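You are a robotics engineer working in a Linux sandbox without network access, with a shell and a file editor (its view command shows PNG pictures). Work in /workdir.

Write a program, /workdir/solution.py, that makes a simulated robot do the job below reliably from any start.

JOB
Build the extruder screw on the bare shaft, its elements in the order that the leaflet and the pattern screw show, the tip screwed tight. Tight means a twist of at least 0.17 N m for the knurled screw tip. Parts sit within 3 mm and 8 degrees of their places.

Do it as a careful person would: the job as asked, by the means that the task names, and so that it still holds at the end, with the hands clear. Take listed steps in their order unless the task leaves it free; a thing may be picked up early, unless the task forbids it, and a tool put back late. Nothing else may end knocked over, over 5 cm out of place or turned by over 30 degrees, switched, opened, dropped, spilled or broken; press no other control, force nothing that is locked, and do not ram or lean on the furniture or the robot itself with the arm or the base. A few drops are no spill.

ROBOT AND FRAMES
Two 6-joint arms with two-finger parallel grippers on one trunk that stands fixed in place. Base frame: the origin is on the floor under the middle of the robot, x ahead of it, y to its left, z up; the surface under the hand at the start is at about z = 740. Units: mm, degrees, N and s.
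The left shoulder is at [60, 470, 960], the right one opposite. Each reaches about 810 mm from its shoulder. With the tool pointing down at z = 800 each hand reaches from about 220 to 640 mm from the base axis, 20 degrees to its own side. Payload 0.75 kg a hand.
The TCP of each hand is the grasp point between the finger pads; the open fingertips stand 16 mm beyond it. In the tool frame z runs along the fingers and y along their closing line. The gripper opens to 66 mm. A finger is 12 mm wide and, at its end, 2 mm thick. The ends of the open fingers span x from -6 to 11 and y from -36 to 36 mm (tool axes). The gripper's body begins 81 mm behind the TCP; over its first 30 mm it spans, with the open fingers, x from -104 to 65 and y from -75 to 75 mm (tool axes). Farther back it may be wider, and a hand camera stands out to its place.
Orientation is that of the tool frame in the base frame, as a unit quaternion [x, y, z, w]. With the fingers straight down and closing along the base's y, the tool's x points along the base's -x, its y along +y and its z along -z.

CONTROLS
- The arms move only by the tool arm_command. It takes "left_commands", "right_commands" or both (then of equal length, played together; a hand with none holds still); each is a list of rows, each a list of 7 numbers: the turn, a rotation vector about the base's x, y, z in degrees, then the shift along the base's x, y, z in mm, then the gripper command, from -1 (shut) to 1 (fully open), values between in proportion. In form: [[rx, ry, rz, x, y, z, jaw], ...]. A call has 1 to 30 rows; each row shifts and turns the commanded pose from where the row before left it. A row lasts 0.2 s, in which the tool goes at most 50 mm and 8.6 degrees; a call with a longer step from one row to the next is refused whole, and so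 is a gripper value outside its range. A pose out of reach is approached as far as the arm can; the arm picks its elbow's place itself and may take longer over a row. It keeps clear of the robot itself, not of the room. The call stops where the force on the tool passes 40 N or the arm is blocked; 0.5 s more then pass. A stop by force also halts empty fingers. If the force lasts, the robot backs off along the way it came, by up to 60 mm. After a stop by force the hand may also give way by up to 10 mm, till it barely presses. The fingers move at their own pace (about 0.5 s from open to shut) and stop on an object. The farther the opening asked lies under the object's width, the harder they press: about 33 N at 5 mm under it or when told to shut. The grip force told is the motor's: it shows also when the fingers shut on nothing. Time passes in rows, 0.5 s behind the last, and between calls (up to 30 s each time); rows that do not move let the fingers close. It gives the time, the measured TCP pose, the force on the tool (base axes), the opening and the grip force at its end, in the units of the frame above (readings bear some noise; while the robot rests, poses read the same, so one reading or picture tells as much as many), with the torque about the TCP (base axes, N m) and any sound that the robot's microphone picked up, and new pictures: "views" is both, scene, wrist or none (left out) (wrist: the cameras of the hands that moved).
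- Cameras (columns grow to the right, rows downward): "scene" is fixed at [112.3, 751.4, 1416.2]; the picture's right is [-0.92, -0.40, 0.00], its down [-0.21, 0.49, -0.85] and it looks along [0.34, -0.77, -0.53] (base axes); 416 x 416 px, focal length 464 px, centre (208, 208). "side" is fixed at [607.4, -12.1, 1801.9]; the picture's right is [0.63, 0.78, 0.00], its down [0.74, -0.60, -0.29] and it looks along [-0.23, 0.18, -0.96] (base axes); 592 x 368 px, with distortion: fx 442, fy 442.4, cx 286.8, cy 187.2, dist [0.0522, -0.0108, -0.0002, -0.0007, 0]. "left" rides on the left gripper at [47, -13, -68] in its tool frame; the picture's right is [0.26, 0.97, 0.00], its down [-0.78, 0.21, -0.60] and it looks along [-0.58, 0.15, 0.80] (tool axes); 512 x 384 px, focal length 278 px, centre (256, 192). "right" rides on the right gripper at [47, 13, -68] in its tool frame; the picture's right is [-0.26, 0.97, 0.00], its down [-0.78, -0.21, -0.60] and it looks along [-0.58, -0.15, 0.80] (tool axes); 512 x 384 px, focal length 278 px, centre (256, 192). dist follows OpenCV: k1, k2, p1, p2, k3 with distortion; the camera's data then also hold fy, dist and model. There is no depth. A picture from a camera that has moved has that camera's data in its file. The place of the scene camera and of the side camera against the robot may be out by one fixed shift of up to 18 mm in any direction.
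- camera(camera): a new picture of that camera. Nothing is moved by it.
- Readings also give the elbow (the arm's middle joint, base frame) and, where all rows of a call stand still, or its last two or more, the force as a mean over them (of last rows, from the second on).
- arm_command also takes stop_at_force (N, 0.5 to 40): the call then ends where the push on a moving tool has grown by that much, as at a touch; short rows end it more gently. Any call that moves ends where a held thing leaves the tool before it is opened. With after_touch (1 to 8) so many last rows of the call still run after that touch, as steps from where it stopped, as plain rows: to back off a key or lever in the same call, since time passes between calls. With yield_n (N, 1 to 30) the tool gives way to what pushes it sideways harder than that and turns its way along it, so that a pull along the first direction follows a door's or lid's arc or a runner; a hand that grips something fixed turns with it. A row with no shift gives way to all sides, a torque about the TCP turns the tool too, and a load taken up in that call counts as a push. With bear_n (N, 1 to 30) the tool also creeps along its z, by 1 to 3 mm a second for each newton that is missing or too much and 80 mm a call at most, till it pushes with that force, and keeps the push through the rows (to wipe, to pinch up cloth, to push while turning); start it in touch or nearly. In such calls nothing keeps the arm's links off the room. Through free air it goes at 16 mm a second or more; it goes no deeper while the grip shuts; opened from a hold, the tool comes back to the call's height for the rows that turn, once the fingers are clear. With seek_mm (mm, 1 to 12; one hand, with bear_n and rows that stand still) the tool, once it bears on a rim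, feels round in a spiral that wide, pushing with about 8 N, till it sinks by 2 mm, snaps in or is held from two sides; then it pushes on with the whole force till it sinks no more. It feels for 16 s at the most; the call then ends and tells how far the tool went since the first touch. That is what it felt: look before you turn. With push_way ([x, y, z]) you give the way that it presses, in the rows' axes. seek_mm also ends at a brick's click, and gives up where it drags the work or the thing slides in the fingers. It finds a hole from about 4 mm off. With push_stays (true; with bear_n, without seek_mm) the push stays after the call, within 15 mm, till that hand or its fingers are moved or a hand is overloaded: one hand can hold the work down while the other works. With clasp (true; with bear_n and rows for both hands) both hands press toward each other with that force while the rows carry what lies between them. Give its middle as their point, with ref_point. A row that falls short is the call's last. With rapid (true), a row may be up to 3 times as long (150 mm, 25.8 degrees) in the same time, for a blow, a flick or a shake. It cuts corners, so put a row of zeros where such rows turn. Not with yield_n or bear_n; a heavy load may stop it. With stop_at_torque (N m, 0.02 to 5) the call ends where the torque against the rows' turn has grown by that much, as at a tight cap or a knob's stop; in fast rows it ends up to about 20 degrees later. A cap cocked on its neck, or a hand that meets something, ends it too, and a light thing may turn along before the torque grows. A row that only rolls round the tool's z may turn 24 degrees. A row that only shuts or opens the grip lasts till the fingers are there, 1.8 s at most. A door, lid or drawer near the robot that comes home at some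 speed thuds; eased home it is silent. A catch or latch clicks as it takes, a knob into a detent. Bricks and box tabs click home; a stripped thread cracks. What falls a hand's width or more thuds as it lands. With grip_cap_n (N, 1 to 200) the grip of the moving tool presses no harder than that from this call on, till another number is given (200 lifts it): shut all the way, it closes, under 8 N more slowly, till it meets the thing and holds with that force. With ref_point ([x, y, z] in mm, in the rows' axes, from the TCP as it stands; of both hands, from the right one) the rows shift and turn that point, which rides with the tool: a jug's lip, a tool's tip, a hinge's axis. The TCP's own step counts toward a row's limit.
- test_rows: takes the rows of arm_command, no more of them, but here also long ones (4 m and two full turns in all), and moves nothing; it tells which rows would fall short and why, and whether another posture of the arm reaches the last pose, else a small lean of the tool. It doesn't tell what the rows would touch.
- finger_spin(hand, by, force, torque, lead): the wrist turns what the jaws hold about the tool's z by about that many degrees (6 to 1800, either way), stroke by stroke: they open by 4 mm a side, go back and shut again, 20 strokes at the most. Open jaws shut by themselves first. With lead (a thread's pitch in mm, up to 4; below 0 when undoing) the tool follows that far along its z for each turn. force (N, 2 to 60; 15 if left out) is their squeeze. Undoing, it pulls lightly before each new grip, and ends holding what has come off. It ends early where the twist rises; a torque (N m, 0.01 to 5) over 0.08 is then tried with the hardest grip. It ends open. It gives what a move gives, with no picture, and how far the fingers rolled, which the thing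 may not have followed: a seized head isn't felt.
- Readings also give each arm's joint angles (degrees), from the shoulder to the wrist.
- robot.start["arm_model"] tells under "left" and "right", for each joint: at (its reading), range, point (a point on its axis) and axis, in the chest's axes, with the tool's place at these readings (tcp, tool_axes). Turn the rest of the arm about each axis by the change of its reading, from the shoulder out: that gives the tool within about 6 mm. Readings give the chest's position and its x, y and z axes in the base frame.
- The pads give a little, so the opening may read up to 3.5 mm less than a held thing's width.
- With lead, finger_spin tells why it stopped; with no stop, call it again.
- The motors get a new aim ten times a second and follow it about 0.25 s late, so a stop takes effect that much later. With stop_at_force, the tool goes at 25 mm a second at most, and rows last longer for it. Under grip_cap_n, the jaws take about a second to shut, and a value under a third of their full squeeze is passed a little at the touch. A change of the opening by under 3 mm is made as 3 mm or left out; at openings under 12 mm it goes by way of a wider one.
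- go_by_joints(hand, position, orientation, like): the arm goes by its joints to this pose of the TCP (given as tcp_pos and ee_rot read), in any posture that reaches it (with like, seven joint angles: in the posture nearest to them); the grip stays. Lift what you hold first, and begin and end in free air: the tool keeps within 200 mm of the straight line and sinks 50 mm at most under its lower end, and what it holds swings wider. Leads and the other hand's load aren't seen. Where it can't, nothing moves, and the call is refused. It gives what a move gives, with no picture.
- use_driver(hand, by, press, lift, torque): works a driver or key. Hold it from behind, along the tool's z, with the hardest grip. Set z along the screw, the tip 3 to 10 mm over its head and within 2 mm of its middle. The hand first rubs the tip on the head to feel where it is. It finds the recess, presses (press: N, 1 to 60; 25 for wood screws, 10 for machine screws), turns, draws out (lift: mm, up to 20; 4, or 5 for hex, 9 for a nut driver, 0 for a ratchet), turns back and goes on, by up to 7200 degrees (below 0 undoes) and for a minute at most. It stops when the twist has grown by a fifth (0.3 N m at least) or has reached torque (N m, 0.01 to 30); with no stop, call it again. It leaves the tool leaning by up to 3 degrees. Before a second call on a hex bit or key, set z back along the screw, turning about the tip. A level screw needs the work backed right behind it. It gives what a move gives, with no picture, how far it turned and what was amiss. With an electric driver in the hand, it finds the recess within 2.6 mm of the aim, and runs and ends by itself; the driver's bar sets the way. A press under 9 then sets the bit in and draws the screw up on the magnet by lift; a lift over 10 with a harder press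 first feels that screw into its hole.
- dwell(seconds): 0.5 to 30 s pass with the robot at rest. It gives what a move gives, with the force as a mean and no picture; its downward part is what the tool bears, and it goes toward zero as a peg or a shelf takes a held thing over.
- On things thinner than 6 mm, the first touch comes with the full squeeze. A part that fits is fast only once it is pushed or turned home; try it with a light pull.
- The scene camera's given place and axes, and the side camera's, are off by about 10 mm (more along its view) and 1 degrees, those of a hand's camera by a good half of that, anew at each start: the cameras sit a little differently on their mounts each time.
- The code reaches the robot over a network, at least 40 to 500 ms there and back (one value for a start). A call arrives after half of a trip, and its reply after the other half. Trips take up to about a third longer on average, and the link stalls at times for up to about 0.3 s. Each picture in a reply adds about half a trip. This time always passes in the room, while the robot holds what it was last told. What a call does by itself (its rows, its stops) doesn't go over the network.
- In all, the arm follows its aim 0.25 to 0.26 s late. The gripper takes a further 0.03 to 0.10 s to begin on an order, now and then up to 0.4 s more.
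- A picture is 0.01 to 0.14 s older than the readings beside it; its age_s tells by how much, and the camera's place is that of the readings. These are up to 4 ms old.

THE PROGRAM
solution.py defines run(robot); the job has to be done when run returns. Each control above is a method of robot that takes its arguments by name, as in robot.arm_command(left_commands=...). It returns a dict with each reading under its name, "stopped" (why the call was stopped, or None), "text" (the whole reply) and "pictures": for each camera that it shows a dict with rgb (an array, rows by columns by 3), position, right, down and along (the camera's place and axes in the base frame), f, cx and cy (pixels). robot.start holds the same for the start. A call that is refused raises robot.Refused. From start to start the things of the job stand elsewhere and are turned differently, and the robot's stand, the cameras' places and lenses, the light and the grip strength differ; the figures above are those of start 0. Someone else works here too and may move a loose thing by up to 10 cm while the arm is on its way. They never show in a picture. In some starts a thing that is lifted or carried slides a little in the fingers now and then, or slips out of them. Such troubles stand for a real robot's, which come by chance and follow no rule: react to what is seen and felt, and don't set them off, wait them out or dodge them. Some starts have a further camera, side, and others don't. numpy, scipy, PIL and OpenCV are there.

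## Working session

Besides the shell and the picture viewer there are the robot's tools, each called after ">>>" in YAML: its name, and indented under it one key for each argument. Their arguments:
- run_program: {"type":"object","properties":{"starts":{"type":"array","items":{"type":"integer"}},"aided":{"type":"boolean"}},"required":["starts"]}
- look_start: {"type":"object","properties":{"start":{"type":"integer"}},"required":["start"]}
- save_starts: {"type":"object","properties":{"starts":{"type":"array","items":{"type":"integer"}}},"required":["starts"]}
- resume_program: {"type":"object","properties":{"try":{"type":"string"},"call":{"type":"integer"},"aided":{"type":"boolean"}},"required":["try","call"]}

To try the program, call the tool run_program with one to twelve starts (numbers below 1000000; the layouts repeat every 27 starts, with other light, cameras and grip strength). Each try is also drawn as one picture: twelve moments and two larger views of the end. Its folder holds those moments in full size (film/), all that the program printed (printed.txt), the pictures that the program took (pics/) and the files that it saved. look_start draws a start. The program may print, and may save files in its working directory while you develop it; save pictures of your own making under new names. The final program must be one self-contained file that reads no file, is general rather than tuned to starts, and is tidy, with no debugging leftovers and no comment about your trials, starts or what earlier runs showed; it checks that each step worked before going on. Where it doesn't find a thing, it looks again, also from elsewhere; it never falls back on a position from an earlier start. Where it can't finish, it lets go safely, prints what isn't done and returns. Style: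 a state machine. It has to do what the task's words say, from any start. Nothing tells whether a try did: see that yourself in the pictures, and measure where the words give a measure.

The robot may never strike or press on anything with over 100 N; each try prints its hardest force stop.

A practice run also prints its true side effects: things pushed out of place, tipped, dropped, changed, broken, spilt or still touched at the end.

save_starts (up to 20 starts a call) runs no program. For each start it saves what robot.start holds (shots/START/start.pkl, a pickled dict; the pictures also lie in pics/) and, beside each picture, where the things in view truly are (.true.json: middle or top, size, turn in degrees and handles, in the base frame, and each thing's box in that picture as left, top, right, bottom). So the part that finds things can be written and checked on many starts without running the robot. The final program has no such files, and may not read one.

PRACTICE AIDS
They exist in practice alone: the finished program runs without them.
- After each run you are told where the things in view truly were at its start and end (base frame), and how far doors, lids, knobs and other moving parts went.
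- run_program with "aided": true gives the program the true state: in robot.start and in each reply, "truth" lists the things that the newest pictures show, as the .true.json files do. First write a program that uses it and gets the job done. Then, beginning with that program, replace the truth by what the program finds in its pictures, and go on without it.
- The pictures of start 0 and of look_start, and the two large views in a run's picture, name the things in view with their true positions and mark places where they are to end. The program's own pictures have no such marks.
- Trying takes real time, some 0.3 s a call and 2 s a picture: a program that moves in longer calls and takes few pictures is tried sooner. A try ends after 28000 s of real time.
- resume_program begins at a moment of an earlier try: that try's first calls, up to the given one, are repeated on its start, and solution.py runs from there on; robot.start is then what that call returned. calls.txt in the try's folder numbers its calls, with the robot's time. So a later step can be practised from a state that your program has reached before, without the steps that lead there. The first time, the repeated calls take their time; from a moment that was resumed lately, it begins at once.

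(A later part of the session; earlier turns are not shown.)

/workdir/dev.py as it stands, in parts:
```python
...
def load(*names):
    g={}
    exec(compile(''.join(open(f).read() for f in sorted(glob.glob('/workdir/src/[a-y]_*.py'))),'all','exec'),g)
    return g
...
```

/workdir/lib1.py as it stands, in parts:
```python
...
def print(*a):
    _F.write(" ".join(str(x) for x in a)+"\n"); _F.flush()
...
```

```bash
cd /workdir && cat src/g_atlas.py src/h_station.py src/i_parts.py src/dev.py dev.py tmp/sv.py
```

```text
# ---------------------------------------------------------------- calibration on what is seen

class Thing:
    """Something that rests on the bench; calibration may shift it and turn it about the vertical."""

    def __init__(self, kind, axes, place):
        self.kind, self.axes, self.place = kind, axes, np.array(place, float)


class Atlas:
    """Fits the arms' joint errors, the cameras' mounts and the things' places to all sightings at once."""

    ERROR_SPREAD = np.r_[1.5, 1.2, 1.2, 4, 2, 4, [0.4] * (JOINT_TERMS - 6), [0.2] * 3, [0.6] * 3]
    SHAKE = np.array([0.05, 0.05, 0.05, 0.1, 0.1, 0.1, 0.05, 0.05, 0.05, 0.3, 0.3, 0.3])

    def __init__(self, arms):
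        self.arms = arms
        self.views = []
        self.misfits = {}

    def add(self, view, thing, fit, rise=0.0):
        """Keep the fit of a shape, which stands so much above the thing's place, in the camera's own axes."""
        back = view.axes.T
        place = back @ (fit.place - view.eye)
        rows = fit.rows @ np.kron(np.eye(2), view.axes)
        along, far = unit(place), norm(place)
        doubt = np.kron(np.diag([0.7 ** 2, (0.25 * far / view.focal) ** 2]), np.eye(3))
        doubt[3:, 3:] += np.outer(along, along) * (0.012 * far) ** 2
        whiten = np.linalg.inv(np.linalg.cholesky(np.eye(6) + rows @ doubt @ rows.T))
        if not self.views or self.views[-1][1] is not view.read:
            self.views.append((view.arm, view.read, []))
        self.views[-1][2].append((thing, rise, back @ fit.axes, place, whiten @ rows, whiten @ fit.values))

    def sightings(self, thing):
        return sum(sighting[0] is thing for view in self.views for sighting in view[2])

    def equations(self, arm, read, sightings):
        """Per sighting: its rows for the thing's pose, for the arm's joints and mount, and what it misses by."""
        q = arm.true_of(read)
        tool = arm.linkage.pose(q)[0]
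        axes, eye = arm.camera(q)
        spins, pivots = arm.linkage.axes(q)
        spins, pivots = np.vstack([spins, tool.T]), np.vstack([pivots, [eye] * 3])
        found = []
        for thing, rise, seen_axes, seen_place, rows, values in sightings:
            place = thing.place + rise * UP
            miss = values - rows @ np.r_[turn_of(axes.T @ thing.axes @ seen_axes.T), (place - eye) @ axes - seen_place]
            rows = rows @ np.kron(np.eye(2), axes.T)
            motion = np.block([[spins.T, np.zeros((3, 3))], [np.cross(spins, place - pivots).T * RAD, tool]])
            found.append((rows, -rows @ motion, miss))
        return [np.array(part) for part in zip(*found)]

    def seen_lately(self, thing, count):
        """The thing's pose as the last views put it; that cancels what errors the arm has left just there."""
        information, pull = np.diag(np.array([4.0, 2.0, 2.0, 1.0]) ** -2), np.zeros(4)
        for arm, read, sightings in self.views[-count:]:
            sightings = [s for s in sightings if s[0] is thing]
            if sightings:
                rows, effects, misses = self.equations(arm, read, sightings)
                rows, shakes = rows.reshape(-1, 6)[:, 2:], effects.reshape(-1, 12) * self.SHAKE / 2
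                weighted = np.linalg.solve(np.eye(len(rows)) + shakes @ shakes.T, rows).T
                information += weighted @ rows
                pull += weighted @ misses.ravel()
        change = np.linalg.solve(information, pull)
        return rz(change[0]) @ thing.axes, thing.place + change[1:]

    def solve(self, rounds=2, tolerance=3.0):
        things = list({id(s[0]): s[0] for view in self.views for s in view[2]}.values())
        columns = {arm: i * ERROR_COUNT for i, arm in enumerate(self.arms)}
        columns.update({thing: 2 * ERROR_COUNT + 3 * i for i, thing in enumerate(things)})
        size = 2 * ERROR_COUNT + 3 * len(things)
        stiffness = np.r_[np.tile(self.ERROR_SPREAD, 2), [20.0, 100, 100] * len(things)] ** -2
        for _ in range(rounds):
            information = np.diag(stiffness)
            pull = -stiffness * np.r_[self.arms[0].errors, self.arms[1].errors, np.zeros(3 * len(things))]
            self.misfits = []
            for arm, read, sightings in self.views:
                rows, effects, misses = self.equations(arm, read, sightings)
                blocks = np.zeros((len(rows), 6, size))
                blocks[..., columns[arm]:columns[arm] + ERROR_COUNT] = np.concatenate(
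                    [effects[..., :6] @ error_terms(arm.linkage, read), effects[..., 6:]], -1)
                for block, own, sighting in zip(blocks, rows, sightings):
                    block[:, columns[sighting[0]]:columns[sighting[0]] + 3] = own[:, 2:5]
                shakes = effects * self.SHAKE
                alone = np.linalg.solve(np.eye(6) + shakes @ transposed(shakes), misses[..., None])[..., 0]
                misfit = np.sqrt((alone * misses).sum(1))
                self.misfits.append(misfit)
                trust = np.repeat((1 + (misfit / tolerance) ** 2) ** -0.5, 6)[:, None]
                blocks, shakes = blocks.reshape(-1, size) * trust, shakes.reshape(-1, 12) * trust
                weighted = np.linalg.solve(np.eye(len(shakes)) + shakes @ shakes.T, blocks).T
                information += weighted @ blocks
                pull += weighted @ (misses.ravel() * trust[:, 0])
            step = np.linalg.solve(information, pull)
            for arm in self.arms:
                arm.errors = arm.errors + step[columns[arm]:columns[arm] + ERROR_COUNT]
            for thing in things:
                yaw, x, y = step[columns[thing]:columns[thing] + 3]
                thing.axes, thing.place = rz(yaw) @ thing.axes, thing.place + [x, y, 0]
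        self.information = information


# ---------------------------------------------------------------- finding the fixtures and the leaflet

def bench_white(view):
    """The colour of the bare bench in a view."""
    pixels = view.rgb[view.open > 0][::7].astype(float)
    grey = pixels.mean(1)
    return np.median(pixels[(grey >= np.percentile(grey, 60)) & (grey <= np.percentile(grey, 90))], axis=0) + 1


def blue_patches(view):
    """Pixels of each blue patch that is about as large as a fixture's plate."""
    colour = cv2.GaussianBlur(view.rgb.astype(np.float32), (0, 0), 1.0) / bench_white(view)
    red, blue = colour[..., 0], colour[..., 2]
    mask = ((blue - red) > 0.2 * blue + 0.045) & (view.open > 0)
    count, regions = cv2.connectedComponents(cv2.dilate(mask.astype(np.uint8), np.ones((5, 5), np.uint8)))
    patches = []
    for region in range(1, count):
        pixels = np.argwhere((regions == region) & mask)[:, ::-1]
        if len(pixels) > 120:
            flat = view.on_level(pixels, TABLE + 8)[:, :2].astype(np.float32)
            centre, sides, _ = cv2.minAreaRect(flat)
            if 45 < min(sides) and 65 < max(sides) < 170 and norm(centre - view.eye[:2]) < 800:
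                patches.append(np.r_[centre, TABLE + 10])
    return patches


def fit_plate(view, centre):
    fits = sorted((Fit(view, PLATE, rz(yaw), centre).search(18) for yaw in range(-180, 180, 6)), key=lambda f: -f.score)
    return max((fit.refine([2.5, 2.5, 5, 8, 8, 10]) for fit in fits[:6]), key=lambda f: f.score)


def fit_leaflet(view, centre, yaw):
    """Take a blue patch for the leaflet's view from above, and fit the sheet round it."""
    panel = SHEET_PANEL.mean(0)
    middle = view.on_level(view.project(centre), TABLE + panel[2])
    fits = sorted((Fit(view, SHEET, rz(yaw + more), middle - rz(yaw + more) @ panel).search(25)
                   for more in np.arange(-21, 21.1, 1.5)), key=lambda f: -f.score)
    return max((fit.refine([0.7, 0.7, 3, 8, 8, 3]) for fit in fits[:3]), key=lambda f: f.score)


def hide_hull(image, view, points):
    """Clear what a convex body covers in a view."""
    ahead = (points - view.eye) @ view.axes[:, 2] > 15
    if ahead.sum() > 2:
        pixels = np.clip(view.project(points[ahead]), -4000, 4000).astype(np.int32)
        cv2.fillConvexPoly(image, cv2.convexHull(pixels), 0)


def post_points(xy, bottom, top, radius):
    rim = apply(rz(np.arange(0, 360, 30)), [radius, 0, 0])
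    return np.concatenate([rim + [xy[0], xy[1], z] for z in np.linspace(bottom, top, 8)])


# ---------------------------------------------------------------- finding the loose parts

CELL = 2.0
BENCH_GRID = np.stack(np.meshgrid(np.arange(150, 850, CELL), np.arange(-800, 800, CELL), [TABLE + 10], indexing="ij"), -1)[:, :, 0]


def disc_mean(image, outer, inner=0.0):
    reach = int(outer / CELL)
    radius = np.hypot(*np.mgrid[-reach:reach + 1, -reach:reach + 1]) * CELL
    kernel = ((radius <= outer) & (radius >= inner)).astype(np.float32)
    return cv2.filter2D(image.astype(np.float32), -1, kernel / kernel.sum(), borderType=cv2.BORDER_CONSTANT)


def well_seen(view, points, mask):
    """Which points a view shows from near enough and steeply enough."""
    away = points - view.eye
    return (view.sample(mask, view.project(points)) > 0.99) & (norm(away) < 640) & (-away[..., 2] > 0.5 * norm(away))


def bench_maps(view, mask):
    """Maps of the bench from one view: where it is seen, where it is plain, and where a small thing stands."""
    pixels = view.project(BENCH_GRID)
    valid = well_seen(view, BENCH_GRID, mask)
    products = np.stack([(a * b).mean(-1) for a, b in ((view.slope_x, view.slope_x), (view.slope_y, view.slope_y),
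                                                       (view.slope_x, view.slope_y))], -1)
    power = products[..., :1] + products[..., 1:2]
    products /= power + 16 * max(np.median(power[view.open > 0]), 1.6e-5)
    products = view.sample(cv2.GaussianBlur(products, (0, 0), 1.5), pixels) * valid[..., None]
    tint = view.sample(view.shade, pixels) - np.log(bench_white(view) + 18)
    plain = valid & (products[..., :2].sum(-1) < 0.35) & (tint.mean(-1) > -0.55) & (np.ptp(tint, axis=-1) < 0.12)

    def crossed(mean):
        return mean[..., 0] + mean[..., 1] - np.hypot(mean[..., 0] - mean[..., 1], 2 * mean[..., 2])

    around = np.maximum(disc_mean(valid, 34, 24), 0.01)
    spot = crossed(disc_mean(products, 16)) - crossed(disc_mean(products, 34, 24)) / around
    calm = np.clip(disc_mean(plain, 34, 24) / around / 0.3, 0, 1)
    return (disc_mean(valid, 16) > 0.85) & (around > 0.35), plain, spot * calm


def find_spots(maps):
    """Places where the views agree on a small thing, the clearest first."""
    seen = sum(valid.astype(np.float32) for valid, _, _ in maps)
    spot = cv2.GaussianBlur(sum(valid * spot for valid, _, spot in maps) / np.maximum(seen, 1), (0, 0), 1.5)
    peaks = (spot == cv2.dilate(spot, np.ones((15, 15), np.uint8))) & (spot > 0.14)
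    return sorted(zip(BENCH_GRID[peaks], spot[peaks]), key=lambda found: -found[1])


import pickle, time
np.set_printoptions(precision=2, suppress=True, linewidth=200)
_OUT = []
def note(*a):
    if not _OUT: _OUT.append(open("out.txt", "w"))
    _OUT[0].write(" ".join(str(x) for x in a) + "\n"); _OUT[0].flush()
class Recorder:
    def __init__(s, robot): s.r = robot; s.start = robot.start; s.Refused = robot.Refused; s.log = []; s.truth = robot.start.get('truth'); s.n = 0
    def __getattr__(s, name):
        f = getattr(s.r, name)
        def call(**k):
            s.n += 1
            r = f(**k); s.log.append((name, k, r))
            if r.get('truth'): s.truth = r['truth']
            return r
        return call
    def save(s): pickle.dump((s.start, s.log), open('log.pkl', 'wb'))
import pickle,glob,json,time,sys
def load(*names):
    g={}
    exec(compile(''.join(open(f).read() for f in sorted(glob.glob('/workdir/src/[a-y]_*.py'))),'all','exec'),g)
    return g
open('/workdir/tmp/all.py','w').write(''.join(open(f).read() for f in sorted(glob.glob('/workdir/src/[a-y]_*.py'))))
sys.path.insert(0,'/workdir/tmp')
from all import *
np.set_printoptions(precision=2,suppress=True,linewidth=200)
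LAY=pickle.load(open('/workdir/layouts.pkl','rb'))
def draw(view,items,scale=2,box=None,norm_=True,gamma=1):
    im=view.rgb[...,::-1].astype(np.float32)
    x0,y0,x1,y1=box if box is not None else (0,0,view.width,view.height)
    M=np.array([[scale,0,(0.5-x0)*scale-.5],[0,scale,(0.5-y0)*scale-.5]],np.float32)
    im=cv2.warpAffine(im,M,(int(round((x1-x0)*scale)),int(round((y1-y0)*scale))),flags=cv2.INTER_CUBIC)
    if norm_:
        lo,hi=np.percentile(im,0.5),np.percentile(im,99.5); im=np.clip((im-lo)/(hi-lo+1e-6),0,1)**gamma*255
    im=np.clip(im,0,255).astype(np.uint8)
    cols=[(0,0,255),(0,255,0),(255,0,255),(255,255,0),(0,255,255),(255,128,0),(255,255,255)]
    for uv,T in items:
        for q,t in zip(np.reshape(uv,(-1,2)),T if np.ndim(T) else [T]*10**5):
            if abs(q).max()<5000: cv2.circle(im,(int(((q[0]-x0+.5)*scale-.5)*8),int(((q[1]-y0+.5)*scale-.5)*8)),8,cols[int(t)%7],-1,cv2.LINE_AA,3)
    return np.ascontiguousarray(im[::-1,::-1])
def label(im,t,y=12):
    cv2.putText(im,str(t),(2,y),0,0.42,(0,0,0),3,cv2.LINE_AA); cv2.putText(im,str(t),(2,y),0,0.42,(255,255,255),1,cv2.LINE_AA); return im
def sheet(ims,cols,out='/workdir/tmp/m.png'):
    h=max(i.shape[0] for i in ims); w=max(i.shape[1] for i in ims); rows=-(-len(ims)//cols)
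    S=np.zeros((rows*h,cols*w,3),np.uint8)
    for k,i in enumerate(ims): S[k//cols*h:k//cols*h+i.shape[0],k%cols*w:k%cols*w+i.shape[1]]=i
    cv2.imwrite(out,S)
class Fake:
    def __init__(s,start): s.start=start
def shots(run):
    """(arm, picture, truth) for each wrist picture of a logged run, with the arm's readings as they were"""
    st,log=pickle.load(open(f'/workdir/runs/{run}/log.pkl','rb')); arms={h:Arm(Fake(st),h) for h in ('left','right')}
    for n,k,r in log:
        if 'left_tcp_pos' in r:
            for a in arms.values(): a.take_readings(r)
        if n=='camera' and k['camera'] in arms: yield arms[k['camera']],r['pictures'][k['camera']],r.get('truth')
def views(run):
    V=[View(p,a) for a,p,t in shots(run)]; arms=[]
    for h in ('left','right'):
        W=[v for v in V if v.arm.name==h]; a=W[0].arm; arms.append(a); O=[v for v in W if v.gap>60][:10]
        a.mount=find_mount(O)[0]
    for v in V: hide_fingers(v.locate())
    return arms,V
def calib(run,verbose=False):
    arms,V=views(run); at=Atlas(arms); plates=[]
    for rep in range(2):
        at.views=[]
        for v in V:
            v.locate()
            for c in blue_patches(v):
                f=fit_plate(v,c)
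                if f.score>0.52 and f.seen>0.7:
                    t=[t for t in plates if norm(t.place-f.place)<110]
                    if not t: t=[Thing('plate',rz(heading(f.axes[:,0])),np.r_[f.place[:2],750])]; plates+=t
                    at.add(v,t[0],f)
        at.solve(3,30); at.solve(3)
    for v in V: v.locate()
    plates.sort(key=lambda t:t.place@t.axes[:,0])
    return arms,V,at,plates
def run(robot):
    robot = Recorder(robot); t0=time.process_time()
    try:
        B = Bench(robot)
        for a in B.arms: a.synchronise()
        B.find_station()
        note('station',robot.n,B.shaft.place,B.pattern.place,B.leaflet.place,[a.errors for a in B.arms],[sum(w is a for w,_,_ in B.atlas.views) for a in B.arms],time.process_time()-t0)
        B.cover(B.shaft.place,SEARCH_RADIUS,2,12)
        S=B.spots(); note(len(B.maps),np.array([p for _,p in S]))
        B.parts=[Part(p,s) for p,s in S[:12]]
        for rep in range(2):
          for part in sorted(B.parts,key=lambda p:p.place[1]*(1-2*rep)):
            v=B.look_at(part.place,(150,190,240) if rep==0 else (120,150,190),35 if rep==0 else 15); B.sight_fixtures(v)
            note(v.arm.name,part.place,v.arm.q,v.arm.droop)
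        for a in B.arms:
            un=[]
            for rep in range(4):
                c=np.r_[B.shaft.place[:2],STUD_TOP]
                try: v=B.look_at(c,(130,150,190),(20,50,10,35)[rep],[a],un); un.append(unit(c-v.eye)); note('stud',B.sight_fixtures(v))
                except Trouble as e: note(e)
        c=np.r_[B.pattern.place[:2],870]; un=[]
        for rep in range(2):
            v=B.look_at(c,(240,300,360),70,None,un,leans=(20,35,50)); un.append(unit(c-v.eye))
        note(time.process_time()-t0)
    finally: robot.save()
```

```bash
cd /workdir && cat src/k_bench.py
```

```text
# ---------------------------------------------------------------- what is known of the bench

class Part(Thing):
    """A loose part; its kind stays None until it has been looked at closely."""

    def __init__(self, place, promise=1.0):
        super().__init__(None, np.eye(3), place)
        self.promise = promise
        self.looks = 0


class Bench:
    """The two arms and everything they have found; takes the pictures and keeps that knowledge up to date."""

    def __init__(self, robot):
        self.robot = robot
        self.arms = [Arm(robot, "left"), Arm(robot, "right")]
        self.atlas = Atlas(self.arms)
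        self.plates, self.shaft, self.pattern, self.leaflet = [], None, None, None
        self.parts, self.stack = [], []
        self.surveys, self.maps = [], []
        self.busy = None

    @property
    def stack_top(self):
        return COLLAR_TOP + sum(HEIGHTS[kind] for kind in self.stack)

    def room(self, arm, without=None):
        """What an arm has to keep clear of; until the fixtures are known, that is all below their height."""
        if self.leaflet is None:
            return Room(blocks=[(np.array([UP, [-1, 0, 0]]), np.array([TABLE + 278, -230]))])
        balls = [(*part.place[:2], TABLE + 12, 17) for part in self.parts if part is not without]
        for plate in (self.shaft, self.pattern):
            balls += [(*(plate.place + plate.axes @ [x, y, -12]), 20) for x in (-24, 0, 24) for y in (-28, 0, 28)]
        balls += column(self.pattern.place, TABLE + 20, TABLE + 244, 15)
        if without is not self.shaft:
            balls += column(self.shaft.place, TABLE + 20, self.stack_top - 6, 15)
            balls += column(self.shaft.place, min(self.stack_top, STUD_TOP - 4), STUD_TOP - 4, 8)
        normals = np.array([SHEET_FACE, UP, [0, 1, 0], [0, -1, 0]]) @ self.leaflet.axes.T
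        return Room(balls, [(normals, normals @ self.leaflet.place + [10, 268, 220, 220])])

    def park(self, arm):
        """Put an arm up over its own side, out of the other's way."""
        goal = np.array([12.0 * arm.side, -24, 104, 0, 95, 0])
        if np.abs(arm.q - goal).max() > 9:
            arm.travel(self.room(arm), goal)

    def travel(self, arm, goal):
        if self.busy is not arm:
            self.park(self.arms[arm is self.arms[0]])
            self.busy = arm
        arm.travel(self.room(arm), goal)

    def picture(self, arm):
        arm.send([np.zeros(6)])
        view = View(self.robot.camera(camera=arm.name)["pictures"][arm.name], arm).locate()
        hide_fingers(view)
        return view

    def viewpoints(self, arm, target, distances, leans=(-40, -25, -10, 5, 20)):
        """Postures that have the target in the clear part of the picture, and their lines of sight."""
        azimuth, lean, distance = (a.ravel() for a in np.meshgrid(np.arange(0, 360, 15), leans, distances))
        tool = hand_attitude(azimuth, lean)
        sight = tool @ unit(np.array([-0.28, 0.1 * arm.side, 0.96]))
        q = arm.linkage.joints(tool, target - distance[:, None] * sight - tool @ arm.lens[1])
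        good = arm.linkage.slack(q) > 4
        room = self.room(arm)
        good[good] = arm.clear(room, q[good], 24, 66)
        others = room.balls[np.hypot(*(room.balls[:, :2] - target[:2]).T) > 48]
        offsets = others[:, :3] - target
        along = np.clip(-sight @ offsets.T, 0, distance[:, None])
        good &= (norm(offsets + along[..., None] * sight[:, None]) > others[:, 3] + 16).all(1)
        return q[good], sight[good]

    def look_at(self, target, distances, slant=30.0, arms=None, unlike=(), leans=(-40, -25, -10, 5, 20)):
        """Picture a place from a handy posture, at about this slant and from another side than before."""
        options = []
        for arm in arms or self.arms:
            q, sight = self.viewpoints(arm, target, distances, leans)
            cost = np.abs((q - arm.q) / Arm.SPEED).max(1) + np.abs(np.arccos(-sight[:, 2]) / RAD - slant)
            cost += 12 * (arm is not self.busy) + norm(arm.camera(q)[1] - target) / 4
            for earlier in unlike:
                cost += 60 * np.exp(-(norm(sight - earlier) / 0.35) ** 2)
            options += [(c, arm, posture) for c, posture in zip(cost, q)]
        if not options:
            raise Trouble("no arm can get a view of that place")
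        _, arm, posture = min(options, key=lambda option: option[0])
        self.travel(arm, posture)
        return self.picture(arm)

    def mask(self, view):
        """Where a view could show the bench itself."""
        mask = view.open.copy()
        for plate in self.plates:
            hide_hull(mask, view, post_points(plate.place, TABLE + 10, TABLE + 256, 17))
            hide_hull(mask, view, np.vstack([PLATE_CORNERS, PLATE_CORNERS - 9 * UP]) * 1.12 @ plate.axes.T + plate.place)
        rim = np.vstack([np.linspace(a, b, 8) for a, b, _ in frame_edges(SHEET_CORNERS * [1, 1.06, 1.03] - [12, 0, 0])])
        hide_hull(mask, view, rim @ self.leaflet.axes.T + self.leaflet.place)
        return mask

    def sight_fixtures(self, view):
        """Fit the plates and the shaft where they are expected, and say whether the shaft was seen."""
        for plate in self.plates:
            if norm(plate.place - view.eye) < 620 and view.shows(plate.place + PLATE_CORNERS).sum() >= 2:
                fit = Fit(view, PLATE, plate.axes, plate.place).search(6).refine([1, 1, 2, 3, 3, 4])
                if fit.score > 0.45 and fit.seen > 0.55:
                    self.atlas.add(view, plate, fit)
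        stud = np.r_[self.shaft.place[:2], STUD_TOP]
        if len(self.stack) <= len(ORDER) and norm(stud - view.eye) < 420 and view.shows(stud):
            fit = Fit(view, bare_shaft(self.stack_top), self.shaft.axes, stud).search(5, level=False)
            fit.refine([0.6, 0.6, 0.5, 2, 2, 2])
            if fit.score > 0.3 and fit.seen > 0.3:
                self.atlas.add(view, self.shaft, fit, STUD_TOP - self.shaft.place[2])
                return True
        return False

    def study_plates(self):
        """Calibrate from scratch on the plates in all survey pictures."""
        for arm in self.arms:
            own = [view for view in self.surveys if view.arm is arm]
            if own:
                arm.mount = find_mount(own)[0]
        self.atlas.views, plates = [], []
        for view in self.surveys:
            hide_fingers(view.locate())
            for centre in blue_patches(view):
                fit = fit_plate(view, centre)
                if fit.score > 0.52 and fit.seen > 0.7:
                    near = [plate for plate in plates if norm(plate.place - fit.place) < 120]
                    if not near:
                        plates.append(Thing("plate", rz(heading(fit.axes[:, 0])), np.r_[fit.place[:2], TABLE + 10]))
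                    self.atlas.add(view, (near or plates[::-1])[0], fit)
            view.maps = None
        self.atlas.solve(3, tolerance=30)
        self.atlas.solve(2)
        self.plates = sorted(plates, key=lambda plate: -self.atlas.sightings(plate))[:2]
        for view in self.surveys:
            view.locate()

    def calibrate(self, arm, count):
        """Picture the plates from postures as unlike each other as may be."""
        for index in range(count):
            target = self.plates[index % len(self.plates)].place
            q = np.vstack([self.viewpoints(arm, place, (350, 400, 460, 530))[0]
                           for place in (target, np.mean([p.place for p in self.plates], 0))][:1 + index % 2])
            used = np.array([read for who, read, _ in self.atlas.views if who is arm] + [view.read for view in self.surveys[-index:] if index and view.arm is arm] + [arm.read])
            if len(q):
                apart = norm((q[:, None] - used) / [12, 15, 20, 20, 20, 70]).min(1)
                self.travel(arm, q[apart.argmax()])
                self.surveys.append(self.picture(arm))

    def tell_plates_apart(self):
        """The pattern screw shows brass and copper above its plate; the bare shaft doesn't."""
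        warmth = []
        for plate in self.plates:
            points = plate.place + np.arange(40, 220, 3.0)[:, None] * UP
            shares = []
            for view in self.surveys:
                colour = view.sample(view.rgb, view.project(points[view.shows(points)])) / bench_white(view)
                shares += list(colour[:, 0] > 1.6 * colour[:, 2] + 0.04)
            warmth.append(np.mean(shares or [0]))
        self.shaft, self.pattern = (self.plates[i] for i in np.argsort(warmth))
        return max(warmth) > 0.06 and min(warmth) < 0.5 * max(warmth)

    def find_leaflet(self, views):
        yaw = heading(self.shaft.axes[:, 0])
        fits = [fit_leaflet(view, centre, yaw) for view in views for centre in blue_patches(view)
                if min(norm(centre - plate.place) for plate in self.plates) > 50]
        fits = [fit for fit in fits if fit.score > 0.45 and fit.seen > 0.25]
        if fits:
            best = max(fits, key=lambda fit: fit.score + 0.3 * fit.seen)
            self.leaflet = Thing("leaflet", rz(heading(best.axes[:, 0])), np.r_[best.place[:2], TABLE])
        return bool(fits)

    def find_station(self):
        """Find the two fixtures and the leaflet from above their height, and calibrate both arms on the way."""
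        for x, y in ((430, 40), (560, -120), (400, -150), (560, 220), (330, 250), (330, -400), (560, -400)):
            for arm in self.arms if x == 430 else sorted(self.arms, key=lambda a: (-a.side * y))[:1]:
                self.surveys.append(self.look_at(np.array([x, y, TABLE]), (370, 420, 480, 560), 15, [arm]))
            if len(self.surveys) >= 4:
                self.study_plates()
                if len(self.plates) == 2:
                    break
        if not self.plates:
            raise Trouble("the fixtures are nowhere to be seen")
        for count in (6, 3, 3):
            for arm in sorted(self.arms, key=lambda a: a is not self.busy):
                if sum(who is arm for who, _, _ in self.atlas.views) < 7 or len(self.plates) < 2:
                    self.calibrate(arm, count)
            self.study_plates()
        if len(self.plates) < 2 or not self.tell_plates_apart():
            raise Trouble("the bare shaft and the pattern screw can't be made out")
        self.atlas.views = []
        for view in self.surveys:
            self.sight_fixtures(view)
            view.maps = None
        self.atlas.solve()
        found = self.find_leaflet([view.locate() for view in self.surveys])
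        for aside in (0, 150, -150, 300, -300):
            if not found:
                target = self.shaft.place + self.shaft.axes @ [240, aside, 30]
                self.surveys.append(self.look_at(target, (400, 480, 560, 640), 40, leans=(5, 20, 30)))
                found = self.find_leaflet(self.surveys[-1:])
        if not found:
            raise Trouble("the leaflet is nowhere to be seen")
        self.maps = [bench_maps(view, self.mask(view)) for view in self.surveys]
        self.surveys = []

    def spots(self):
        return [(place, promise) for place, promise in find_spots(self.maps)
                if norm(place - self.shaft.place) < SEARCH_RADIUS]

    def cover(self, centre, radius, wanted, enough):
        """Picture the bench round a place until it is all seen, or enough clear spots are."""
        cells = BENCH_GRID[::12, ::12]
        missing = (norm(cells - centre) < radius) * wanted - sum(valid[::12, ::12] for valid, _, _ in self.maps)
        missing = np.maximum(missing, 0) * (cells[..., 0] > SLAB_FRONT + 15)
        missing[((cells - self.leaflet.place) @ self.leaflet.axes)[..., 0] > -15] = 0
        for plate in self.plates:
            missing[norm(cells - plate.place) < 65] = 0
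        for _ in range(14):
            if missing.sum() < 6 or sum(promise > 0.36 for _, promise in self.spots()) >= enough:
                break
            crowd = cv2.GaussianBlur(missing.astype(np.float32), (0, 0), 3.5) * (missing > 0)
            target = cells[np.unravel_index(crowd.argmax(), crowd.shape)]
            missing[norm(cells - target) < 50] -= 1
            try:
                view = self.look_at(target, (340, 420, 500), 12)
            except Trouble:
                missing[norm(cells - target) < 90] = 0
                continue
            self.sight_fixtures(view)
            self.maps.append(bench_maps(view, self.mask(view)))
            missing = np.maximum(missing - self.maps[-1][0][::12, ::12], 0)
```

```bash
cd /workdir && ls runs | tail -12; cat runs/022_start7/out.txt | head -60; python - <<'E'
import pickle
st,log=pickle.load(open('/workdir/runs/022_start7/log.pkl','rb'))
print(st.keys())
for t in st['truth'][:30]: print(t)
E
ls tmp | head -100
```

```text
016_start0
017_start0
018_start0
019_start0
020_start0
021_start10
021_start11
021_start2
021_start21
021_start24
021_start7
022_start7
station 62 [484.46  -0.83 750.  ] [ 667.17 -141.2   750.  ] [751.13 150.27 740.  ] [array([ 0.13, -0.15, -0.09, -0.08,  1.99, -0.13,  0.1 ,  0.12,  0.02,  0.14, -0.28, -0.41]), array([ 1.42,  0.21, -0.39, -4.32,  1.89,  0.52, -0.12,  0.16, -0.03,  0.29,  0.44, -0.74])] [7, 9] 16.961484253
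16 [0.67 0.62 0.62 0.61 0.59 0.56 0.55 0.55 0.46 0.45 0.42 0.36 0.31 0.28 0.16]
right [ 506. -274.  750.] [ 23.12  25.01 108.34   5.23  27.7  -11.49] [-0.15  0.98  0.34  0.38  0.19 -0.27]
right [ 354. -268.  750.] [ 27.4    7.74 135.89  29.55  21.57 -59.03] [-0.17  0.81  0.16 -0.02  0.11 -0.05]
right [ 466. -104.  750.] [42.15 33.12 92.43  1.93 35.1  -4.35] [-0.09  0.95  0.3   0.36  0.41 -0.35]
right [580. -82. 750.] [ 35.79  52.8   54.51   3.78  53.11 -10.67] [-0.18  1.42 -0.31  0.26  0.79 -0.09]
right [338. -66. 750.] [ 45.74  32.48  94.    24.49  51.01 -89.38] [-0.01  1.43  0.45 -0.08  0.24  0.08]
right [404. -38. 750.] [ 43.54  39.45  79.3   21.93  52.81 -73.81] [ 0.03  0.99  0.56 -0.26 -0.02 -0.03]
right [356.  42. 750.] [ 53.3   45.28  68.88  19.5   54.69 -61.52] [-0.15  0.96  0.65  0.09 -0.03 -0.44]
left [582. 172. 750.] [-29.94  43.59  73.6    0.16  43.77   0.66] [-0.15  1.48 -0.2   0.23  0.49  0.16]
left [494. 192. 750.] [-27.42  29.59  97.97 -17.87  36.67  45.09] [0.05 1.27 0.39 0.01 0.11 0.37]
left [440. 212. 750.] [-26.32  23.55 108.53 -25.02  36.95  67.11] [-0.19  1.18  0.23  0.54  0.04 -0.55]
left [646. 248. 750.] [-21.51  47.55  63.89   3.02  48.81  -8.38] [ 0.1   1.03  0.52  0.48 -0.02 -0.5 ]
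left [536. 368. 750.] [-19.97  28.3  100.39  22.98  40.93 -65.91] [ 0.09  1.29  0.27 -0.12  0.23  0.12]
left [536. 368. 750.] [-12.44  37.77  85.2    4.44  53.07 -45.08] [ 0.03  1.07  0.08  0.18  0.19 -0.2 ]
left [646. 248. 750.] [ -11.15   57.22   54.01  -26.09   60.21 -104.7 ] [-0.    1.02  0.39  0.13  0.23  0.02]
left [440. 212. 750.] [ -34.62   35.28   90.92    2.28   58.37 -155.92] [ 0.02  1.24  0.29 -0.08  0.02  0.13]
left [494. 192. 750.] [ -29.11   32.92   89.51   -6.51   49.22 -145.23] [ 0.33  0.78  0.99  0.09 -0.14  0.34]
left [582. 172. 750.] [ -28.5    50.34   62.74   -3.65   57.08 -161.57] [ 0.11  0.67  1.08 -0.17 -0.42  0.46]
left [356.  42. 750.] [ -50.35   39.57   83.92  -10.21   51.45 -119.71] [-0.02  1.26 -0.18  0.22  0.51 -0.4 ]
left [404. -38. 750.] [-48.    37.42  96.98 -62.    18.63 -97.9 ] [0.11 1.12 0.53 0.05 0.1  0.15]
left [338. -66. 750.] [ -53.49   44.65   72.31  -25.48   49.31 -114.15] [ 0.08  0.88  0.76 -0.06 -0.35  0.17]
right [580. -82. 750.] [ 32.07  50.29  63.28  15.87  45.95 142.82] [ 0.13  1.01  0.67 -0.11 -0.19  0.15]
right [ 466. -104.  750.] [ 37.6   42.55  72.86   9.11  59.07 123.46] [ 0.26  1.51  0.61 -0.23 -0.36  0.47]
right [ 354. -268.  750.] [ 15.62  21.49 115.44  31.15  53.11  54.35] [ 0.03  0.92  0.43 -0.37 -0.17  0.29]
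right [ 506. -274.  750.] [ 10.61  30.14 100.69  34.15  43.23  91.65] [-0.22  1.17  0.11 -0.19  0.18  0.08]
stud True
stud True
stud True
stud True
stud True
stud True
stud True
stud True
20.120542681
dict_keys(['stopped', 'text', 'clock', 'left_tcp_pos', 'left_ee_rot', 'left_wrist_force', 'left_torque', 'left_finger_gap', 'left_grip_force', 'left_joint angles', 'left_elbow', 'right_tcp_pos', 'right_ee_rot', 'right_wrist_force', 'right_torque', 'right_finger_gap', 'right_grip_force', 'right_joint angles', 'right_elbow', 'chest position', 'chest axes', 'truth', 'pictures', 'arm_model'])
{'name': 'feed element', 'centre': [547.0, 371.0, 752.0], 'size': [25.0, 25.0, 24.0], 'yaw': -70.0, 'tilt': 0, 'foot_top_z': [740.0, 764.0]}
{'name': 'feed element', 'centre': [579.0, 163.0, 752.0], 'size': [25.0, 25.0, 24.0], 'yaw': 24.0, 'tilt': 0, 'foot_top_z': [740.0, 764.0]}
{'name': 'metering element', 'centre': [344.0, -67.0, 748.0], 'size': [25.0, 25.0, 16.0], 'yaw': 99.0, 'tilt': 0, 'foot_top_z': [740.0, 756.0]}
{'name': 'kneading block', 'centre': [361.0, 43.0, 750.0], 'size': [25.0, 25.0, 20.0], 'yaw': 147.0, 'tilt': 0, 'foot_top_z': [740.0, 760.0]}
{'name': 'kneading block', 'centre': [358.0, -268.0, 750.0], 'size': [25.0, 25.0, 20.0], 'yaw': -158.0, 'tilt': 0, 'foot_top_z': [740.0, 760.0]}
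{'name': 'reverse element', 'centre': [587.0, -82.0, 746.0], 'size': [25.0, 25.0, 12.0], 'yaw': 13.0, 'tilt': 0, 'foot_top_z': [740.0, 752.0]}
{'name': 'feed element', 'centre': [508.0, -277.0, 752.0], 'size': [25.0, 25.0, 24.0], 'yaw': 66.0, 'tilt': 0, 'foot_top_z': [740.0, 764.0]}
{'name': 'metering element', 'centre': [655.0, 251.0, 748.0], 'size': [25.0, 25.0, 16.0], 'yaw': -73.0, 'tilt': 0, 'foot_top_z': [740.0, 756.0]}
{'name': 'toothed mixer', 'centre': [471.0, -104.0, 747.0], 'size': [25.0, 25.0, 14.0], 'yaw': -99.0, 'tilt': 0, 'foot_top_z': [740.0, 754.0]}
{'name': 'metering element', 'centre': [408.0, -39.0, 748.0], 'size': [25.0, 25.0, 16.0], 'yaw': -108.0, 'tilt': 0, 'foot_top_z': [740.0, 756.0]}
{'name': 'metering element', 'centre': [500.0, 192.0, 748.0], 'size': [25.0, 25.0, 16.0], 'yaw': 111.0, 'tilt': 0, 'foot_top_z': [740.0, 756.0]}
{'name': 'knurled screw tip', 'centre': [441.0, 216.0, 752.0], 'size': [24.0, 24.0, 29.0], 'yaw': 127.0, 'tilt': 90, 'foot_top_z': [740.0, 764.0]}
D.pkl
a.png
all.py
b.png
c.png
k.py
left.png
left_mean.png
right.png
right_mean.png
sv.py
```

>>> run_program:
  starts: [30,37,48,51]
  aided: true

```text
start 30: the program ran to its end; ended at 376 s after 195 calls; force stops 0; side effects: none; picture: runs/023_start30/film.png
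truly, at the start (base frame, mm): feed element middle [451.0, 380.0, 752.0], turned 131.0 degrees; feed element middle [415.0, -135.0, 752.0], turned -124.0 degrees; metering element middle [312.0, -4.0, 748.0], turned -63.0 degrees; kneading block middle [555.0, 121.0, 750.0], turned -153.0 degrees; kneading block middle [291.0, 132.0, 750.0], turned -179.0 degrees; reverse element middle [417.0, 150.0, 746.0], turned -179.0 degrees; feed element middle [293.0, -88.0, 752.0], turned 81.0 degrees; metering element middle [338.0, 201.0, 748.0], turned 60.0 degrees; toothed mixer middle [505.0, 79.0, 747.0], turned -99.0 degrees; metering element middle [392.0, -55.0, 748.0], turned -60.0 degrees; metering element middle [422.0, 303.0, 748.0], turned 25.0 degrees; knurled screw tip middle [402.0, -204.0, 752.0], turned 24.0 degrees
truly, at the end (base frame, mm): feed element middle [451.0, 380.0, 752.0], turned 131.0 degrees; feed element middle [415.0, -135.0, 752.0], turned -124.0 degrees; metering element middle [312.0, -4.0, 748.0], turned -63.0 degrees; kneading block middle [555.0, 121.0, 750.0], turned -153.0 degrees; kneading block middle [291.0, 132.0, 750.0], turned -179.0 degrees; reverse element middle [417.0, 150.0, 746.0], turned -179.0 degrees; feed element middle [293.0, -88.0, 752.0], turned 81.0 degrees; metering element middle [338.0, 201.0, 748.0], turned 60.0 degrees; toothed mixer middle [505.0, 79.0, 747.0], turned -99.0 degrees; metering element middle [392.0, -55.0, 748.0], turned -60.0 degrees; metering element middle [422.0, 303.0, 748.0], turned 25.0 degrees; knurled screw tip middle [402.0, -204.0, 752.0], turned 24.0 degrees; pellet jar middle [790.0, -390.0, 820.0], turned -105.0 degrees; leaflet middle [729.0, 141.0, 873.0], turned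 -80.0 degrees

start 37: the program ran to its end; ended at 371 s after 170 calls; force stops 0; side effects: none; picture: runs/023_start37/film.png
truly, at the start (base frame, mm): feed element middle [445.0, -213.0, 752.0], turned -16.0 degrees; feed element middle [501.0, -254.0, 752.0], turned 7.0 degrees; metering element middle [299.0, -288.0, 748.0], turned -113.0 degrees; kneading block middle [553.0, -112.0, 750.0], turned -79.0 degrees; kneading block middle [218.0, -92.0, 750.0], turned 131.0 degrees; reverse element middle [337.0, -98.0, 746.0], turned -147.0 degrees; feed element middle [323.0, -215.0, 752.0], turned 164.0 degrees; metering element middle [373.0, 102.0, 748.0], turned -81.0 degrees; toothed mixer middle [370.0, -37.0, 747.0], turned 95.0 degrees; metering element middle [508.0, -27.0, 748.0], turned -6.0 degrees; metering element middle [265.0, -328.0, 748.0], turned -13.0 degrees; knurled screw tip middle [385.0, -261.0, 752.0], turned 114.0 degrees
truly, at the end (base frame, mm): feed element middle [445.0, -213.0, 752.0], turned -16.0 degrees; feed element middle [501.0, -254.0, 752.0], turned 7.0 degrees; metering element middle [299.0, -288.0, 748.0], turned -113.0 degrees; kneading block middle [553.0, -112.0, 750.0], turned -79.0 degrees; kneading block middle [218.0, -92.0, 750.0], turned 131.0 degrees; reverse element middle [290.0, -127.0, 746.0], turned -149.0 degrees; feed element middle [323.0, -215.0, 752.0], turned 164.0 degrees; metering element middle [373.0, 102.0, 748.0], turned -81.0 degrees; toothed mixer middle [370.0, -37.0, 747.0], turned 95.0 degrees; metering element middle [508.0, -27.0, 748.0], turned -6.0 degrees; metering element middle [265.0, -328.0, 748.0], turned -13.0 degrees; knurled screw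 tip middle [385.0, -261.0, 752.0], turned 114.0 degrees; pellet jar middle [389.0, -728.0, 820.0], turned -150.0 degrees

start 48: the program ran to its end; ended at 349 s after 164 calls; force stops 0; side effects: none; picture: runs/023_start48/film.png
truly, at the start (base frame, mm): feed element middle [296.0, 8.0, 752.0], turned 145.0 degrees; feed element middle [476.0, 113.0, 752.0], turned -74.0 degrees; metering element middle [469.0, -63.0, 748.0], turned 137.0 degrees; kneading block middle [349.0, 154.0, 750.0], turned 73.0 degrees; kneading block middle [397.0, -180.0, 750.0], turned -122.0 degrees; reverse element middle [373.0, 206.0, 746.0], turned 168.0 degrees; feed element middle [254.0, 66.0, 752.0], turned 149.0 degrees; metering element middle [345.0, 301.0, 748.0], turned 20.0 degrees; toothed mixer middle [224.0, -13.0, 747.0], turned 39.0 degrees; metering element middle [258.0, 131.0, 748.0], turned 111.0 degrees; metering element middle [384.0, -63.0, 748.0], turned 144.0 degrees; knurled screw tip middle [486.0, -124.0, 752.0], turned 105.0 degrees
truly, at the end (base frame, mm): feed element middle [296.0, 8.0, 752.0], turned 145.0 degrees; feed element middle [476.0, 113.0, 752.0], turned -74.0 degrees; metering element middle [469.0, -63.0, 748.0], turned 137.0 degrees; kneading block middle [349.0, 154.0, 750.0], turned 73.0 degrees; kneading block middle [397.0, -180.0, 750.0], turned -122.0 degrees; reverse element middle [373.0, 206.0, 746.0], turned 168.0 degrees; feed element middle [254.0, 66.0, 752.0], turned 149.0 degrees; metering element middle [345.0, 301.0, 748.0], turned 20.0 degrees; toothed mixer middle [224.0, -13.0, 747.0], turned 39.0 degrees; metering element middle [258.0, 131.0, 748.0], turned 111.0 degrees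; metering element middle [384.0, -63.0, 748.0], turned 144.0 degrees; knurled screw tip middle [486.0, -124.0, 752.0], turned 105.0 degrees; pellet jar middle [790.0, -390.0, 820.0], turned -105.0 degrees

start 51: the program ran to its end; ended at 360 s after 166 calls; force stops 0; side effects: none; picture: runs/023_start51/film.png
truly, at the start (base frame, mm): feed element middle [557.0, 93.0, 752.0], turned -3.0 degrees; feed element middle [399.0, -257.0, 752.0], turned 141.0 degrees; metering element middle [491.0, 137.0, 748.0], turned -167.0 degrees; kneading block middle [445.0, 248.0, 750.0], turned -37.0 degrees; kneading block middle [547.0, -337.0, 750.0], turned -119.0 degrees; reverse element middle [257.0, 16.0, 746.0], turned -108.0 degrees; feed element middle [328.0, -292.0, 752.0], turned -120.0 degrees; metering element middle [317.0, 79.0, 748.0], turned -174.0 degrees; toothed mixer middle [501.0, -94.0, 747.0], turned -78.0 degrees; metering element middle [346.0, 222.0, 748.0], turned 130.0 degrees; metering element middle [602.0, -27.0, 748.0], turned -121.0 degrees; knurled screw tip middle [281.0, -190.0, 752.0], turned 173.0 degrees
truly, at the end (base frame, mm): feed element middle [557.0, 93.0, 752.0], turned -3.0 degrees; feed element middle [399.0, -257.0, 752.0], turned 141.0 degrees; metering element middle [491.0, 137.0, 748.0], turned -167.0 degrees; kneading block middle [445.0, 248.0, 750.0], turned -37.0 degrees; kneading block middle [547.0, -337.0, 750.0], turned -119.0 degrees; reverse element middle [257.0, 16.0, 746.0], turned -108.0 degrees; feed element middle [328.0, -292.0, 752.0], turned -120.0 degrees; metering element middle [360.0, 138.0, 748.0], turned -156.0 degrees; toothed mixer middle [501.0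, -94.0, 747.0], turned -78.0 degrees; metering element middle [346.0, 222.0, 748.0], turned 130.0 degrees; metering element middle [602.0, -27.0, 748.0], turned -121.0 degrees; knurled screw tip middle [281.0, -190.0, 752.0], turned 173.0 degrees; pellet jar middle [840.0, -440.0, 820.0], turned -105.0 degrees
```

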